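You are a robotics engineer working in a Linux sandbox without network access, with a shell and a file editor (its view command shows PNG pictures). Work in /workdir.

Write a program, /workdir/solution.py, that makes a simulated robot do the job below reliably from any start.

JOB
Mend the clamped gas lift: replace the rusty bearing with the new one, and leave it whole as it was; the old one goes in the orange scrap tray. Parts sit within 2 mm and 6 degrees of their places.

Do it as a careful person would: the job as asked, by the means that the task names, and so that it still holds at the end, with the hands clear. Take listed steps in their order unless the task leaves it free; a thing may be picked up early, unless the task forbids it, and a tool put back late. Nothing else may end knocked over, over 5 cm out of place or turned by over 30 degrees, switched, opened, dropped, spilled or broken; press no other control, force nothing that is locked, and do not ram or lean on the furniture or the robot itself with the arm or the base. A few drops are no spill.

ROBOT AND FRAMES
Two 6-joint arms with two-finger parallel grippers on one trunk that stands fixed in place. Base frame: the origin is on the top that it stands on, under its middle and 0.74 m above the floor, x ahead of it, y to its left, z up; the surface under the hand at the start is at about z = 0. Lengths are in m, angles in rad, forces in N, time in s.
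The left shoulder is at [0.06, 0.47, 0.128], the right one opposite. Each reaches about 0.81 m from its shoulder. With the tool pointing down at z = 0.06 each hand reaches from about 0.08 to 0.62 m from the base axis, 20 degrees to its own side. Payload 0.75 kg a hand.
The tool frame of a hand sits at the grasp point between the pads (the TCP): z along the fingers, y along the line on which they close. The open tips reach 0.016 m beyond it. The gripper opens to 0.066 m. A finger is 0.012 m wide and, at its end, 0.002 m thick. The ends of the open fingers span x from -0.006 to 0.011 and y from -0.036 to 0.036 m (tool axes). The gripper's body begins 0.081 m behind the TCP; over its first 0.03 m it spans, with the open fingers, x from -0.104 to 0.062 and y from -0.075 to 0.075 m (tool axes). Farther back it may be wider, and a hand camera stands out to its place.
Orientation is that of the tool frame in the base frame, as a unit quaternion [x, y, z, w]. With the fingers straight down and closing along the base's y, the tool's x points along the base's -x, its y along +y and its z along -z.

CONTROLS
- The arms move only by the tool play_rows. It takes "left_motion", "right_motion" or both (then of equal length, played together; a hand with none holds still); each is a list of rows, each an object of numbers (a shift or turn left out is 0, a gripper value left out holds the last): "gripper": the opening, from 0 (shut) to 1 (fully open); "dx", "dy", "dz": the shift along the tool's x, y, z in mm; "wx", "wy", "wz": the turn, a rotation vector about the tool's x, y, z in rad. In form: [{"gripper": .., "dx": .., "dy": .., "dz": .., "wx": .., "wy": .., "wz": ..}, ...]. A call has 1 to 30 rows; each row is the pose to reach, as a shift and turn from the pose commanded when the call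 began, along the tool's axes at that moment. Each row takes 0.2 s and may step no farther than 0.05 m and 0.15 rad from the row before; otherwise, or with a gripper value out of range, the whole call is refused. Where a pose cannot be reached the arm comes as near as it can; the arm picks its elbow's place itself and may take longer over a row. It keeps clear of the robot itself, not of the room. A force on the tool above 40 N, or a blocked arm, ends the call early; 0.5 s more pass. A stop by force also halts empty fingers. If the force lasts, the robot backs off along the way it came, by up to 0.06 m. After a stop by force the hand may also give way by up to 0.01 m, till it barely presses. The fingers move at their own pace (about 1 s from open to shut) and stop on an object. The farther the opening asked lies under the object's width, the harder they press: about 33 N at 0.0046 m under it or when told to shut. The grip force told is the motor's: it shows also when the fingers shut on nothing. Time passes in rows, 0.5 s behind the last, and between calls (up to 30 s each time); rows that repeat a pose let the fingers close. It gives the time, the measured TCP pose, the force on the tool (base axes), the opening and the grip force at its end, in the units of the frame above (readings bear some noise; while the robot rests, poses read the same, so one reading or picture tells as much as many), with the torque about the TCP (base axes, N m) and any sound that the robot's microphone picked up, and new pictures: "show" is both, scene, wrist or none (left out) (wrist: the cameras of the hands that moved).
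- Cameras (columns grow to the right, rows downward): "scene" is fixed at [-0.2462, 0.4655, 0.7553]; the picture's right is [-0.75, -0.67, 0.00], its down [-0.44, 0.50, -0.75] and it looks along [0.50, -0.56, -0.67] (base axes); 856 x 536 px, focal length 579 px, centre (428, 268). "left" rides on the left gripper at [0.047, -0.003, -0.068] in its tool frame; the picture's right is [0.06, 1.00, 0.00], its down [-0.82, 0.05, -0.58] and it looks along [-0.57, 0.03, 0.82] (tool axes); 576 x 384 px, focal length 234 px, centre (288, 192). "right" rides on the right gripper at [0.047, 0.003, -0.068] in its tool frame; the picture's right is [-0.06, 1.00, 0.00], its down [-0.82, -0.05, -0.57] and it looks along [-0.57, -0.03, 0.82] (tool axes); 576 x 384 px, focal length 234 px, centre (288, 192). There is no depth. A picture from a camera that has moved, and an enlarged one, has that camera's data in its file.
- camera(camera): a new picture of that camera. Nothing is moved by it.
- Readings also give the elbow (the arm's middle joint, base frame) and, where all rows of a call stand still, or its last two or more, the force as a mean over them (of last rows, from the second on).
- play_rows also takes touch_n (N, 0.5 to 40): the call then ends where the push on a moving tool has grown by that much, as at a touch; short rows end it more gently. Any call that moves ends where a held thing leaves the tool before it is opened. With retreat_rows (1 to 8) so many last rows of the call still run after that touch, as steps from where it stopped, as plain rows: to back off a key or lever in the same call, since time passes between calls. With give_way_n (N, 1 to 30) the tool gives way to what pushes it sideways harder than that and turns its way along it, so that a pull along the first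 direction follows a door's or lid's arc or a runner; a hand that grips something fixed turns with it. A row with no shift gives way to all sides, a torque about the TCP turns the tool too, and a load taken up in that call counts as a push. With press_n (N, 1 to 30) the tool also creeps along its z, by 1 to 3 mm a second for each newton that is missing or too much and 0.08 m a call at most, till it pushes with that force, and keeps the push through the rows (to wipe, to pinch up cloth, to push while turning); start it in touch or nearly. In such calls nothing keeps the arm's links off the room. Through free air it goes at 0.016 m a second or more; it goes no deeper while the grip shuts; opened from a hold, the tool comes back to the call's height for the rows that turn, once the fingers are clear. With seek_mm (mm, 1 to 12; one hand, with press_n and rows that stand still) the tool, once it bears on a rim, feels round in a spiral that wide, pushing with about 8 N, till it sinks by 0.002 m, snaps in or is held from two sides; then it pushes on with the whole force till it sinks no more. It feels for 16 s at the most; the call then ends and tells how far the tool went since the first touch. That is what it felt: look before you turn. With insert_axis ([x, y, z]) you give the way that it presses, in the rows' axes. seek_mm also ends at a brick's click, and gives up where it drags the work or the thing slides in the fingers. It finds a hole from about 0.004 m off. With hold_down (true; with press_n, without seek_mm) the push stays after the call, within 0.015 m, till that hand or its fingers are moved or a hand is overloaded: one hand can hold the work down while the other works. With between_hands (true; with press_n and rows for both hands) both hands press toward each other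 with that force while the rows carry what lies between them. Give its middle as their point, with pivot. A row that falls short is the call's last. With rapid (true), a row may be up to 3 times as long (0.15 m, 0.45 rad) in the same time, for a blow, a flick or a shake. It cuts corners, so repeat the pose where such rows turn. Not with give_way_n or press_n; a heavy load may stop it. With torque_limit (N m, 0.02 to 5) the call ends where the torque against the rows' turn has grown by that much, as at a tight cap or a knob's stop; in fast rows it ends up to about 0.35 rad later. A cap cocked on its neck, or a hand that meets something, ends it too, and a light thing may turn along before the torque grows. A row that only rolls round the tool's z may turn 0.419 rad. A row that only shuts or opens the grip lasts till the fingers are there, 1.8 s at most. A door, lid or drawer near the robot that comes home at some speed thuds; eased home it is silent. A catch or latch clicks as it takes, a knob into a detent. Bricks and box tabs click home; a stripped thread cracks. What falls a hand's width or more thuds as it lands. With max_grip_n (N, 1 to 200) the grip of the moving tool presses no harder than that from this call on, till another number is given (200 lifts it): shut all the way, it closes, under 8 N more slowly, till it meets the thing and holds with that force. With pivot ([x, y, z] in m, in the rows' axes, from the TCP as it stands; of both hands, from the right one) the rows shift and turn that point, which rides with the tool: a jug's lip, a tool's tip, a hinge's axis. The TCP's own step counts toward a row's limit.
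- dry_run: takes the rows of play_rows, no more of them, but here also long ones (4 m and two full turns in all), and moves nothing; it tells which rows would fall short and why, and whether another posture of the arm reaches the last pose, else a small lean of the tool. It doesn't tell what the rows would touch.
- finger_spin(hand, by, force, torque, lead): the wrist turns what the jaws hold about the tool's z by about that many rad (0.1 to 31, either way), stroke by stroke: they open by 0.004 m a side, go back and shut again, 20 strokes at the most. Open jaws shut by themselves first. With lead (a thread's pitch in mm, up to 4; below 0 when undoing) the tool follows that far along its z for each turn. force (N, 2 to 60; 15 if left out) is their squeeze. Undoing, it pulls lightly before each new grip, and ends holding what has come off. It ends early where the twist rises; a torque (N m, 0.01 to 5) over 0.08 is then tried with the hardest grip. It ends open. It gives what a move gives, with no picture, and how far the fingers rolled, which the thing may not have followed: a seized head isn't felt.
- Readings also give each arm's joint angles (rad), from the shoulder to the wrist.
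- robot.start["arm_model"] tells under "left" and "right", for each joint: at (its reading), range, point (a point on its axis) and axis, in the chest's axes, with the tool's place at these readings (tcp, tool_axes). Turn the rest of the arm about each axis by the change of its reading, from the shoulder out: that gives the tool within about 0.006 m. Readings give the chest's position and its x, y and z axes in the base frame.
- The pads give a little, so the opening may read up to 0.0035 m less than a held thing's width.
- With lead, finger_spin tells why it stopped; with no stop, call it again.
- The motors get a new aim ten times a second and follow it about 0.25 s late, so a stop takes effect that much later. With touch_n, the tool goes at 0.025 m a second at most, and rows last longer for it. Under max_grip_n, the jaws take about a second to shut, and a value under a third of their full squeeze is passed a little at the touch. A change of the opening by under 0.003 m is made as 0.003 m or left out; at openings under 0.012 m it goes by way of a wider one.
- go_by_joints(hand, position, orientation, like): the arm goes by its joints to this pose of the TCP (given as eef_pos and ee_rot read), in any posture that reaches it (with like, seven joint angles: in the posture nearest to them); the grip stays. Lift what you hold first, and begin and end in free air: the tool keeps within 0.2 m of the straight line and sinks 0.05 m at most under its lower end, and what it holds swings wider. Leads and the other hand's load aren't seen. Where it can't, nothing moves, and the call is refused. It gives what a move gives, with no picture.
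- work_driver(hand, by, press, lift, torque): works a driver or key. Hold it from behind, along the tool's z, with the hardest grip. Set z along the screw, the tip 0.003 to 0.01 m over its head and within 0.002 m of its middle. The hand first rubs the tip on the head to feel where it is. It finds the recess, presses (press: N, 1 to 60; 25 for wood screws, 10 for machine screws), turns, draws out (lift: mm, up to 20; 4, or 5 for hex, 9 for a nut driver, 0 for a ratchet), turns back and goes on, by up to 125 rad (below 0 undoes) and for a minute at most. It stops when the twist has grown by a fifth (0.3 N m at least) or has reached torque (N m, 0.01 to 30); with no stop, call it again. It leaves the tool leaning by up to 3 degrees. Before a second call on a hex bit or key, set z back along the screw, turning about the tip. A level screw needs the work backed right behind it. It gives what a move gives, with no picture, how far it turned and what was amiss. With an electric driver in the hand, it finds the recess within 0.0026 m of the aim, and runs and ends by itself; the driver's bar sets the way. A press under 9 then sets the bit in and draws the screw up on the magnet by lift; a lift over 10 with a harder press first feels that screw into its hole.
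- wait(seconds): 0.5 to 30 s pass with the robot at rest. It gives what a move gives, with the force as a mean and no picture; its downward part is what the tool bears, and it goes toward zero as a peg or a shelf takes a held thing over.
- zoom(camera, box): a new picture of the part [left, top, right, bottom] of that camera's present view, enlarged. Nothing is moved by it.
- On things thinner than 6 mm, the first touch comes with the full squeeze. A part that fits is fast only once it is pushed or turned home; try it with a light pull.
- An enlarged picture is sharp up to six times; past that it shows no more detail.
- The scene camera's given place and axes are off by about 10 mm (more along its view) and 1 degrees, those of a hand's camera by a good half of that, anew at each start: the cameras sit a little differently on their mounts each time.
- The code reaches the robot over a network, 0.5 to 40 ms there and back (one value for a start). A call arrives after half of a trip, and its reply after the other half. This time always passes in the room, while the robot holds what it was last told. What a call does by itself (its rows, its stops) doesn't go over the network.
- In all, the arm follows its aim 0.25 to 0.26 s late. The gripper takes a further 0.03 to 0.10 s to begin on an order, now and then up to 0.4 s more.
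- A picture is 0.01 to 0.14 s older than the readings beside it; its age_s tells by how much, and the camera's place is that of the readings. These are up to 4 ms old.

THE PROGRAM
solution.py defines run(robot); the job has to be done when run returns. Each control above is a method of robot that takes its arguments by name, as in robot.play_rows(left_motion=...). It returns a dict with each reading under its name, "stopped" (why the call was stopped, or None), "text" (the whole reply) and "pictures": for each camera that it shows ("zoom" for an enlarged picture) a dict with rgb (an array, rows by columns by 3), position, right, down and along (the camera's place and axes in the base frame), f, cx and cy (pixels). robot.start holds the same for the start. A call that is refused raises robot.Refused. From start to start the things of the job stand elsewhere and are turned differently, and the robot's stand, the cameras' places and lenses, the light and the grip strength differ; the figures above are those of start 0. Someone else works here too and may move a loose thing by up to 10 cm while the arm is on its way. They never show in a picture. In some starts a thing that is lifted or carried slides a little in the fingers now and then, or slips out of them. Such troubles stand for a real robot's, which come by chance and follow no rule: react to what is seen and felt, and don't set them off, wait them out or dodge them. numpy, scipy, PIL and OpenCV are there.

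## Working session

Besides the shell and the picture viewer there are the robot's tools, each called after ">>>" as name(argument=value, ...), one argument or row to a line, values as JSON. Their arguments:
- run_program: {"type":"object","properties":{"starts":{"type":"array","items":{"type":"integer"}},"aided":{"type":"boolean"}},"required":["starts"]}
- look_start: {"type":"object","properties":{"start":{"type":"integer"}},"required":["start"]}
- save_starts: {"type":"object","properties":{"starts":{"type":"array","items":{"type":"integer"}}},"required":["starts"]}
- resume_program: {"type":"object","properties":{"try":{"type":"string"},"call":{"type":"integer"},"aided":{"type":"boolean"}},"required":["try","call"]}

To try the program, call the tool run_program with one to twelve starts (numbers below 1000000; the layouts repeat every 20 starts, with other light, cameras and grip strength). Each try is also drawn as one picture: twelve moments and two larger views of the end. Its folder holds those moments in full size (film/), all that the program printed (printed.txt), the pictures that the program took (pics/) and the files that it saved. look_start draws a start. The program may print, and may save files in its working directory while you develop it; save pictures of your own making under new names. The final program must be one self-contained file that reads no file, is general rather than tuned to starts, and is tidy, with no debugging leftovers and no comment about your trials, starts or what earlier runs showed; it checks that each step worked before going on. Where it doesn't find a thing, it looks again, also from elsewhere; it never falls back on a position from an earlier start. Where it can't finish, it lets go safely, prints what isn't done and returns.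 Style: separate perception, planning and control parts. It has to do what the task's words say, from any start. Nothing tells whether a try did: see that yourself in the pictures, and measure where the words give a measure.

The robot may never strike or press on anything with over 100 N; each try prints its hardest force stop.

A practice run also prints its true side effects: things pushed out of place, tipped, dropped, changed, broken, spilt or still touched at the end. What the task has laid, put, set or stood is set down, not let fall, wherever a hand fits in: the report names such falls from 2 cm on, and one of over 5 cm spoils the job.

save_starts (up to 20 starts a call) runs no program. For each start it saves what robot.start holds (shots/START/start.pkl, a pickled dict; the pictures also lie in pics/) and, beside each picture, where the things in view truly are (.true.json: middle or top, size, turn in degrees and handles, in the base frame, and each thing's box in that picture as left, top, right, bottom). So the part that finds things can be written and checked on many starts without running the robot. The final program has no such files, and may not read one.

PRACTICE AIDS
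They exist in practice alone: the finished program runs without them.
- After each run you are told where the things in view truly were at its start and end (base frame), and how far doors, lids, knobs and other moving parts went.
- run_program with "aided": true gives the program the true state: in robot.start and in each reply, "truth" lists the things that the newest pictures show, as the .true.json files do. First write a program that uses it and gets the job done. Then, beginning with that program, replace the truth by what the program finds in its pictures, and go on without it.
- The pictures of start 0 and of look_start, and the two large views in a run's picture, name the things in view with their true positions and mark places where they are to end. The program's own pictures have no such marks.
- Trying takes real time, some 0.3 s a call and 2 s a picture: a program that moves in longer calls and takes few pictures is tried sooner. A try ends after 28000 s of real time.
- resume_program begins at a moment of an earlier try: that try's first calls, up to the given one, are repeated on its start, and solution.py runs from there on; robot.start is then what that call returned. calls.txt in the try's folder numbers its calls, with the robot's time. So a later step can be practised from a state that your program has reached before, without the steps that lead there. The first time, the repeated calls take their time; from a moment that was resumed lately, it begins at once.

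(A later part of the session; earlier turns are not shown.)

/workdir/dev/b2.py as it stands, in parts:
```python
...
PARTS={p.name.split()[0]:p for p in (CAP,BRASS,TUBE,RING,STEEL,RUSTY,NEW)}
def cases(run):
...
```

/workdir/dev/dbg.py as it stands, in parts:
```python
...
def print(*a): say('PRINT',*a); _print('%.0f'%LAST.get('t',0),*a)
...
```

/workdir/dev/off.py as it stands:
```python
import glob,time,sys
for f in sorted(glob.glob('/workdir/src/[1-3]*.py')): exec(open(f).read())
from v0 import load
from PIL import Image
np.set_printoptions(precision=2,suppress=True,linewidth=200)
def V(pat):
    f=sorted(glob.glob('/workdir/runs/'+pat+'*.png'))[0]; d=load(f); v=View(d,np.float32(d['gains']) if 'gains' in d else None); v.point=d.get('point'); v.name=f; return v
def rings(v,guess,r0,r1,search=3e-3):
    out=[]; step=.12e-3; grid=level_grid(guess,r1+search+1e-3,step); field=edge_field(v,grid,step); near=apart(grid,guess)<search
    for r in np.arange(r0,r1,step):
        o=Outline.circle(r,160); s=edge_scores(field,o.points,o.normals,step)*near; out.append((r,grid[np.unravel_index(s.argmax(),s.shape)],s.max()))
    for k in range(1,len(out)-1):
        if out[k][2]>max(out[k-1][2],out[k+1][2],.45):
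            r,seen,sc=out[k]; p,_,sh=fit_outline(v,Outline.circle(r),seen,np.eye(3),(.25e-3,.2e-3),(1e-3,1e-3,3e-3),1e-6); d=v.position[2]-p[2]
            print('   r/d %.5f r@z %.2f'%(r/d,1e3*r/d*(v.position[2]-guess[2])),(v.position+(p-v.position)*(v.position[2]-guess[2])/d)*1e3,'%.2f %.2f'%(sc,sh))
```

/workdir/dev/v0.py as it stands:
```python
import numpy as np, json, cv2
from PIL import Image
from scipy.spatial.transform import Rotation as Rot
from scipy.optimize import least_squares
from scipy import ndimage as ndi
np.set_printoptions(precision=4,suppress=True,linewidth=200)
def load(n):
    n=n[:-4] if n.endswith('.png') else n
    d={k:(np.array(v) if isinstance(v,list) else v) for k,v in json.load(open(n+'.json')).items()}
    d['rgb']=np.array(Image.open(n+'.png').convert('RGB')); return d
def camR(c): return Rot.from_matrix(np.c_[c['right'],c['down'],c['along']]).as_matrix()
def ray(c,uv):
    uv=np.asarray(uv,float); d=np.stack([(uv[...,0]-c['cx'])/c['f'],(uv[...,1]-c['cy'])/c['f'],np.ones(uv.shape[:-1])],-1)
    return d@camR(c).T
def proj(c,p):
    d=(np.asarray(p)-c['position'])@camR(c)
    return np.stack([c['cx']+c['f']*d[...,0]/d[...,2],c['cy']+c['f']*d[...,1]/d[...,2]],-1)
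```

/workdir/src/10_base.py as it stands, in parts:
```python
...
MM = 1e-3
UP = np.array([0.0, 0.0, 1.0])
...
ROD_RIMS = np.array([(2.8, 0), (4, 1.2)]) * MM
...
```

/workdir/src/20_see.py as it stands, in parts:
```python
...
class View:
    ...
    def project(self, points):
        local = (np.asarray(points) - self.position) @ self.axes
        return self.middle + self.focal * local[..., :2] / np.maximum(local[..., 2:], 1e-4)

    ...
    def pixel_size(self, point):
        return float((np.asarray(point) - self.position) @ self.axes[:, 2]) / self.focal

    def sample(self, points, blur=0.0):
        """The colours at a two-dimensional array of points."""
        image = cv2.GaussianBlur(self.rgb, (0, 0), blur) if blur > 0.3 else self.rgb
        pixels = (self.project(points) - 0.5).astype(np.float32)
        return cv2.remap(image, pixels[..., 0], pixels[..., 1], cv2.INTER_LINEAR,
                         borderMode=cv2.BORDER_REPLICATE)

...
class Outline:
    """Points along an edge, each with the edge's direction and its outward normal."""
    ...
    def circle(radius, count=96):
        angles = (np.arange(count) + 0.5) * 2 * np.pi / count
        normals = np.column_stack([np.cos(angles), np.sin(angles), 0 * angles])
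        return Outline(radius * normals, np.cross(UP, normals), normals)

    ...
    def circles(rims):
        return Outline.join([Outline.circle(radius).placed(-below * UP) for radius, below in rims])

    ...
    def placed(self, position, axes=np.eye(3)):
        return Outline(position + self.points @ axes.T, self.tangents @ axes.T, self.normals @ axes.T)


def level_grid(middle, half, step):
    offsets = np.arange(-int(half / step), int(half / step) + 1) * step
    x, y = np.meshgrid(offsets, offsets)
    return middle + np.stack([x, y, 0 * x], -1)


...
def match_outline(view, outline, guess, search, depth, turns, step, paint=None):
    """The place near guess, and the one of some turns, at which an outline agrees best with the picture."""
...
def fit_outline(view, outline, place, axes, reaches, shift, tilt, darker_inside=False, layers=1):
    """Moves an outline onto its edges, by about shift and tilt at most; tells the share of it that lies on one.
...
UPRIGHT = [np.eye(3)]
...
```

View /workdir/m.png

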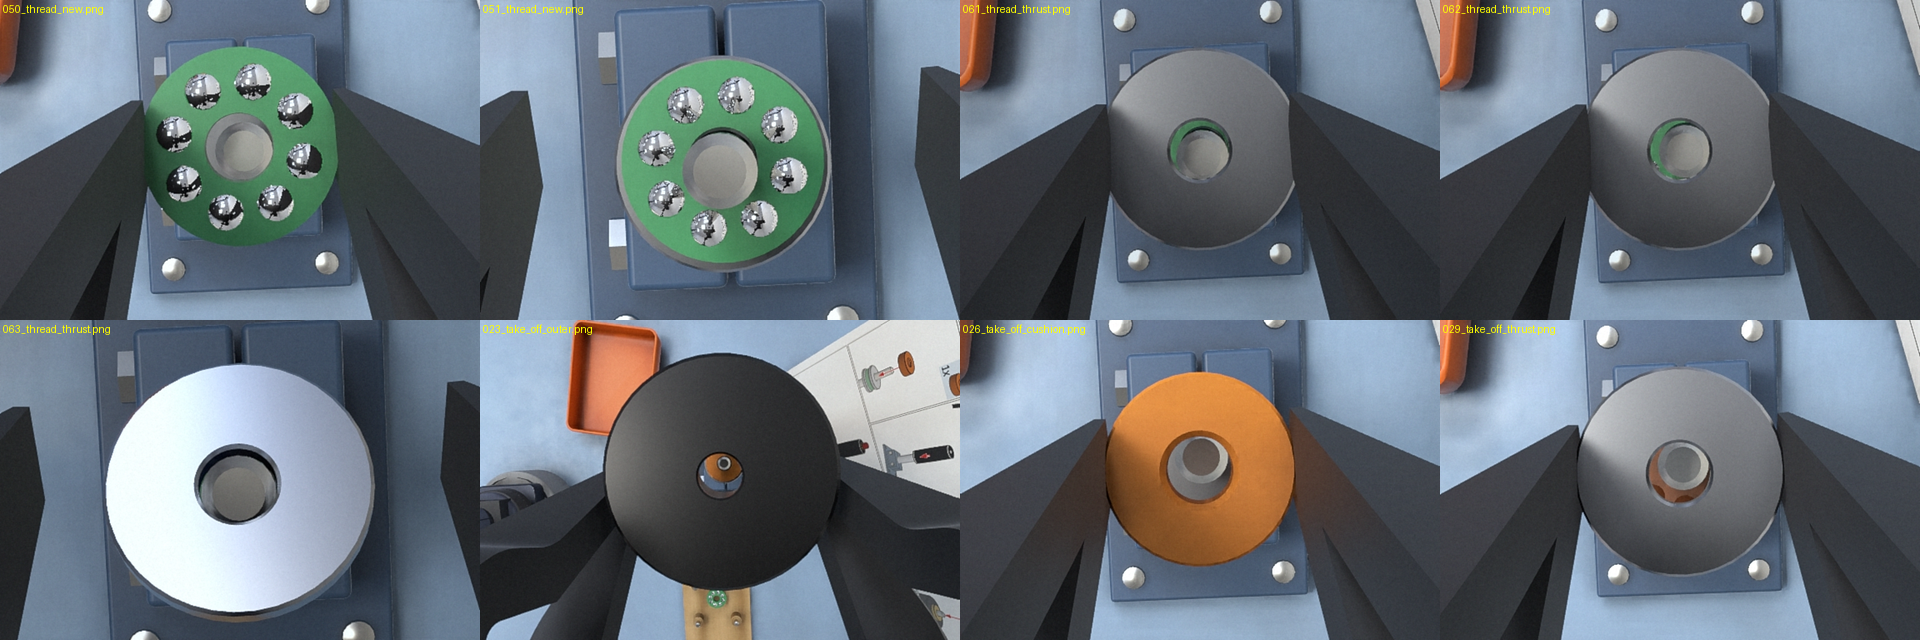

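```bash
cd /workdir/dev; cat > c1.py <<'E'
from off import *
import re
from b2 import cases, PARTS
def find_rod(view, guess, search):
    outline = Outline.circles(ROD_RIMS[:1]); step=max(1.3*view.pixel_size(guess),0.1*MM)
    top,axes=match_outline(view,outline,guess,search,0,UPRIGHT,step)
    return fit_outline(view,outline,top,axes,(3*step,2*step,2*step),(MM,MM,2*MM),1e-6)
ims=[]
for r in sorted(glob.glob('/workdir/runs/01[678]*')):
    run=r.split('/')[-1]; L=open(r+'/log.txt').read()
    tips={}
    for m in re.finditer(r'GRASP (right|left) (retaining cap|rusty bearing) \[(.*?)\]',L):
        p=PARTS[m.group(2).split()[0]]; tips.setdefault(m.group(1),np.array(m.group(3).split(),float)*MM-p.seat*UP)
    for c in cases(run):
        if ('take_off' in c[1] or 'thread' in c[1]) and c[2] not in('retaining',):
            tip=tips['left' if c[2]=='rusty' else 'right']; v=V(run+'/'+c[1])
            if c[6][2]-tip[2]*1e3>25: continue
            s=find_rod(v,tip,3*MM); print(run,c[1],'over %.0f'%(c[6][2]-tip[2]*1e3),(s.place-tip)*1e3,'%.2f'%s.share)
            im=v.rgb.astype('u1').copy()
            for q in v.project(Outline.circle(2.8*MM,16).placed(s.place).points): cv2.circle(im,tuple((q-.5).round().astype(int)),1,(255,0,0),-1)
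            u=v.project(tip).astype(int); ims.append(cv2.getRectSubPix(im,(150,150),tuple(map(float,u))))
n=len(ims); ims+= [ims[0]*0]*(-n%12)
Image.fromarray(np.vstack([np.hstack(ims[k:k+12]) for k in range(0,len(ims),12)])).save('../m.png')
E
python3 c1.py
```

```text
016_start0 020_take_off_brass over 18 [ 0.19 -0.8   0.18] 1.00
016_start0 026_take_off_cushion over 20 [ 0.2  -0.82 -0.15] 1.00
016_start0 029_take_off_thrust over 15 [ 0.29 -0.65  0.21] 1.00
016_start0 039_take_off_rusty over 17 [ 1.04  0.08 -1.2 ] 0.76
016_start0 050_thread_new over 8 [ 1.51 -1.03 -1.45] 0.59
016_start0 051_thread_new over -20 [ 0.39 -0.63  0.72] 0.97
016_start1 020_take_off_brass over 13 [ 1.62 -0.34  0.46] 0.93
016_start1 026_take_off_cushion over 20 [ 1.76 -0.14  0.6 ] 1.00
016_start1 029_take_off_thrust over 15 [ 1.69 -0.22  0.73] 0.92
016_start1 039_take_off_rusty over 19 [0.2 0.1 1.6] 0.71
016_start1 052_thread_new over 9 [ 1.79 -0.3   0.69] 0.69
016_start1 053_thread_new over -22 [ 1.35 -0.41  0.88] 0.96
016_start2 020_take_off_brass over 14 [-0.76 -0.53  0.47] 1.00
016_start2 026_take_off_cushion over 18 [-0.89 -0.45  0.2 ] 1.00
016_start2 029_take_off_thrust over 12 [-0.65 -0.54  0.47] 1.00
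016_start2 038_take_off_rusty over 15 [ 1.25  0.05 -2.26] 0.84
016_start2 051_thread_new over 7 [ 0.34 -0.73 -2.56] 0.69
016_start2 052_thread_new over -22 [-0.65 -0.55  0.3 ] 0.97
016_start3 019_take_off_brass over 15 [0.72 0.38 0.2 ] 0.85
016_start3 025_take_off_cushion over 21 [0.52 0.17 0.29] 0.75
016_start3 028_take_off_thrust over 14 [ 0.55  0.51 -0.37] 0.93
016_start3 038_take_off_rusty over 15 [-0.73 -0.57 -1.24] 0.62
016_start3 059_thread_new over 6 [1.1  0.07 1.04] 1.00
016_start3 060_thread_new over -21 [0.63 0.01 0.93] 0.98
017_start0 020_take_off_brass over 18 [ 0.39 -1.44  0.34] 1.00
017_start0 026_take_off_cushion over 19 [ 0.32 -1.3   0.16] 0.95
017_start0 029_take_off_thrust over 14 [ 0.37 -1.3   0.42] 1.00
017_start0 039_take_off_rusty over 15 [ 1.46 -0.31 -1.22] 0.75
017_start0 050_thread_new over 8 [ 1.84 -1.55  0.53] 0.59
017_start0 051_thread_new over -25 [0.44 0.64 2.57] 0.58
017_start0 061_thread_thrust over 7 [ 1.53 -1.15  4.46] 0.70
017_start0 062_thread_thrust over 6 [ 1.39 -0.96 -0.73] 0.67
017_start0 063_thread_thrust over -17 [ 0.24 -1.    1.11] 0.84
017_start1 020_take_off_brass over 13 [2.16 0.28 0.82] 0.83
017_start2 020_take_off_brass over 14 [-0.74 -0.41  0.43] 0.93
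017_start2 026_take_off_cushion over 17 [-0.64 -0.46  0.01] 0.91
017_start3 019_take_off_brass over 16 [1.08 1.34 0.65] 0.65
017_start3 025_take_off_cushion over 18 [0.3  0.45 0.13] 1.00
017_start3 028_take_off_thrust over 12 [0.5  0.32 0.29] 1.00
017_start3 038_take_off_rusty over 15 [-0.6  -0.84 -1.87] 0.59
017_start3 056_thread_new over 6 [0.49 0.42 1.15] 0.94
017_start3 057_thread_new over -21 [0.33 0.25 0.69] 0.97
018_start1 020_take_off_brass over 15 [ 1.91 -0.22  0.64] 0.91
018_start2 020_take_off_brass over 14 [-0.61 -0.19  0.06] 1.00
018_start21 020_take_off_brass over 14 [ 1.47 -0.49  0.38] 1.00
018_start22 020_take_off_brass over 14 [-0.74 -0.43  0.75] 0.91
```

View /workdir/m.png

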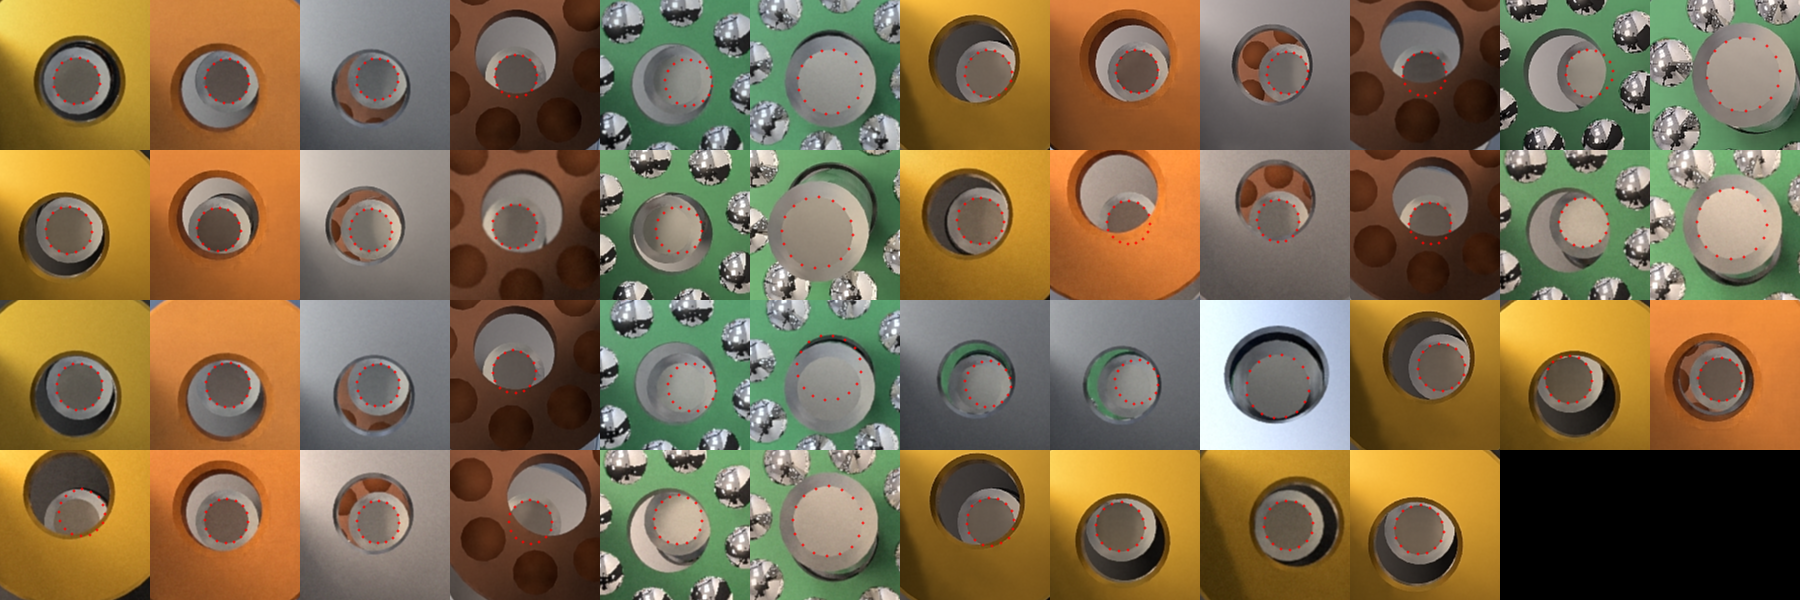

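```bash
cd /workdir; cp -r src old/src_v2; cd dev; python3 - <<'E'
import pickle,numpy as np
st=pickle.load(open('/workdir/shots/0/start.pkl','rb'))
m=st['arm_model']['right']
for k,v in m.items(): print(k,np.round(v,3).tolist() if not isinstance(v,str) else v)
print([k for k in st])
E
grep -h "stopped\|reach" ../runs/01*/log.txt | cut -c1-260 | sort | uniq | head -20; sed -n 1,42p ../runs/017_start0/log.txt | grep -v '  T ' | cut -c1-200
```

```text
at [0.001, -0.334, 0.0, 1.586, -0.001, 1.902, 0.002]
range [[-3.054, 3.054], [-1.815, 1.222], [0.0, 0.0], [0.035, 3.107], [-3.054, 3.054], [-1.833, 2.199], [-3.054, 3.054]]
point [[0.06, -0.47, -0.048], [0.06, -0.47, 0.0], [0.06, -0.47, 0.0], [0.018, -0.47, 0.303], [0.208, -0.47, 0.366], [0.303, -0.47, 0.397], [0.302, -0.47, 0.292]]
axis [[0.0, 0.0, 1.0], [-0.001, 1.0, 0.0], [0.0, 0.0, 0.0], [-0.001, 1.0, 0.0], [0.95, 0.001, 0.314], [-0.001, 1.0, -0.001], [-0.012, -0.001, -1.0]]
  53.6 #41  !! play_rows {'stopped': 'stopped in row 19 (right hand): the held thing left the tool; the commanded pose is now the measured one', 'heard': 'thud'}
  91.7 #66   !! play_rows {'stopped': 'stopped in row 11 (right hand): the held thing left the tool; the commanded pose is now the measured one', 'heard': 'thud'}
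 102.8 #73    !! play_rows {'stopped': 'stopped in row 13 (right hand): the held thing left the tool; the commanded pose is now the measured one', 'heard': 'thud'}
 103.5 #74   PRINT A mishap with the brass washer: stopped in row 13 (right hand): the held thing left the tool; the commanded pose is now the measured one
 131.5 #84  !! play_rows {'stopped': 'stopped in row 13 (right hand): the held thing left the tool; the commanded pose is now the measured one', 'heard': 'thud'}
 145.4 #101     !! play_rows {'stopped': 'stopped in row 4 (right hand): the force on the tool passed its limit at 58 N (the readings are from after the stop); the commanded pose is now the measured one'}
 146.2 #102   PRINT A mishap with the brass washer: stopped in row 4 (right hand): the force on the tool passed its limit at 58 N (the readings are from after the stop); the commanded pose is now the measured one
 388.2 #244    !! play_rows {'stopped': 'stopped in row 11 (right hand): the held thing left the tool; the commanded pose is now the measured one', 'heard': 'thud'}
 389.0 #245   PRINT A mishap with the thrust washer: stopped in row 11 (right hand): the held thing left the tool; the commanded pose is now the measured one
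<run_path>.Mishap: stopped in row 11 (right hand): the held thing left the tool; the commanded pose is now the measured one
<run_path>.Mishap: stopped in row 13 (right hand): the held thing left the tool; the commanded pose is now the measured one
<run_path>.Mishap: stopped in row 19 (right hand): the held thing left the tool; the commanded pose is now the measured one
   0.0 #0  SURVEY 
   0.0 #0   WAKE left
   4.8 #3    pic 1 at [360.7 469.3 120.8]
   4.8 #4    pic 2 at [360.8 469.2 120.8]
   4.8 #4    find_fingers  -> <[351.9 473.5 146.8] tilt 139.9 sh 1.00>
   7.1 #5   WAKE right
  12.5 #8    pic 3 at [ 360.1 -470.5  120.2]
  12.5 #9    pic 4 at [ 360.1 -470.5  120.2]
  12.5 #9    find_fingers  -> <[ 356.8 -473.   126.7] tilt 150.4 sh 1.00>
  12.5 #9   SPOT right
  12.5 #9    find_lift  -> <[240.  63. 207.] tilt 0.0 sh 0.83>
  12.5 #9   spot  -> <[240.  63. 207.] tilt 0.0 sh 0.83>
  12.5 #9   MEASURE_BOARD 
  12.5 #9    SPOT right
  12.5 #9     find_patch  -> <[ 221.7 -146.4    6. ] tilt 0.0 sh 0.87>
  12.5 #9    spot  -> <[ 221.7 -146.4    6. ] tilt 0.0 sh 0.87>
  18.0 #11    pic 5 at [ 221.5 -147.4  248.8]
  18.0 #11    find_patch  -> <[ 217.5 -177.3    6. ] tilt 0.0 sh 0.86>
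  18.0 #12    stance right [ 217.5 -177.3   86. ] 0.066 -> az82
  19.7 #13    LEVEL_ON_BOARD az82
  22.1 #15     pic 6 at [ 217.5 -177.6   85.7]
  22.1 #15     find_rectangle  -> <[ 226.8 -172.    -2.3] tilt 3.5 sh 1.00>
  22.1 #15     level [0. 0. 0.] -> [ 1.282 -3.273  0.   ]
  23.5 #17     pic 7 at [ 232.6 -170.5   78.8]
  23.5 #17     find_rectangle  -> <[ 231.9 -168.9   -0.3] tilt 0.3 sh 1.00>
  23.5 #17     level [ 1.154 -3.324  0.   ] -> [ 1.217 -3.071  0.   ]
  23.5 #17    level_on_board  -> True
  26.1 #19   pic 8 at [ 231.2 -170.2  246.8]
  29.5 #21   pic 9 at [ 347.6 -382.1  249.9]
  32.3 #23   pic 10 at [ 345.5 -559.2  248.6]
  32.3 #23   MEASURE_LIFT right retaining cap [240.  63. 207.]
  40.1 #26    pic 11 at [241.3  61.6 285.6]
  40.1 #26    find_patch  -> <[253.6  41.4 215. ] tilt 0.0 sh 0.86>
  41.3 #28    pic 12 at [255.4  42.  282.8]
  41.3 #28    find_patch  -> <[254.5  40.6 215. ] tilt 0.0 sh 0.76>
  41.3 #29    pic 13 at [255.4  42.  282.8]Traceback (most recent call last):
  File "<stdin>", line 4, in <module>
    return _wrapfunc(a, 'round', decimals=decimals, out=out)
    return _wrapit(obj, method, *args, **kwds)
    result = getattr(arr, method)(*args, **kwds)
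numpy._core._exceptions._UFuncOutputCastingError: Cannot cast ufunc 'multiply' output from dtype('float64') to dtype('bool') with casting rule 'same_kind'
```

```bash
cd /workdir/dev; cat > c2.py <<'E'
from off import *
from b2 import cases, PARTS
H={}
for r in sorted(glob.glob('/workdir/runs/01[5678]*')):
    run=r.split('/')[-1]
    try: C=cases(run)
    except Exception as e: continue
    for c in C:
        if c[8]<.75 or c[7]>5: continue
        v=V(run+'/'+c[1]); p=PARTS[c[2]]
        pts=np.array([Outline.circle(x*p.rims[0,0],24).placed(c[6]*MM).points for x in np.linspace(.5,.9,5)])
        t=cv2.cvtColor(v.sample(pts,.7)*v.gains,cv2.COLOR_RGB2HSV); t[...,0]=(t[...,0]+60)%360-60
        H.setdefault(c[2],[]).append(np.median(t.reshape(-1,3),0))
    L=open(r+'/log.txt').read()
    import re
    for m in re.finditer(r'pic (\d+) at.*\n(?:.*  T .*\n)*.*find_rectangle  -> <\[(.*?)\]',L):
        f=glob.glob(r+'/%03d_level*png'%int(m.group(1)))
        if f:
            v=V(run+'/%03d'%int(m.group(1))); g=level_grid(np.array(m.group(2).split(),float)*MM,.035,2e-3)
            t=cv2.cvtColor(v.sample(g,.7)*v.gains,cv2.COLOR_RGB2HSV); t[...,0]=(t[...,0]+60)%360-60
            H.setdefault('wood',[]).append(np.median(t.reshape(-1,3),0))
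for k,v in H.items(): print(k,len(v),np.percentile(v,[0,5,50,95,100],axis=0).T.round(2).tolist())
E
python3 c2.py
```

```text
retaining 54 [[2.37, 2.41, 2.9, 3.5, 3.73], [0.63, 0.63, 0.68, 0.71, 0.72], [0.5, 0.51, 0.62, 0.77, 0.79]]
brass 53 [[38.38, 38.44, 39.19, 39.85, 39.92], [0.76, 0.77, 0.79, 0.82, 0.83], [0.31, 0.33, 0.52, 0.7, 0.78]]
outer 31 [[10.22, 12.08, 21.7, 24.67, 25.8], [0.06, 0.06, 0.12, 0.14, 0.15], [0.11, 0.12, 0.18, 0.24, 0.25]]
cushion 32 [[25.36, 25.58, 26.09, 26.68, 26.79], [0.72, 0.73, 0.74, 0.77, 0.79], [0.51, 0.56, 0.65, 0.83, 0.86]]
thrust 41 [[-19.16, -10.39, 5.99, 16.29, 19.04], [0.03, 0.04, 0.05, 0.08, 0.08], [0.29, 0.3, 0.37, 0.5, 0.55]]
rusty 28 [[19.29, 19.31, 20.11, 20.76, 21.26], [0.57, 0.57, 0.59, 0.63, 0.64], [0.21, 0.23, 0.28, 0.38, 0.4]]
new 67 [[121.66, 123.89, 129.13, 131.8, 132.56], [0.25, 0.27, 0.33, 0.38, 0.39], [0.35, 0.41, 0.53, 0.64, 0.73]]
wood 53 [[30.67, 30.75, 31.38, 32.07, 32.49], [0.39, 0.42, 0.44, 0.45, 0.46], [0.59, 0.61, 0.7, 0.86, 0.89]]
```

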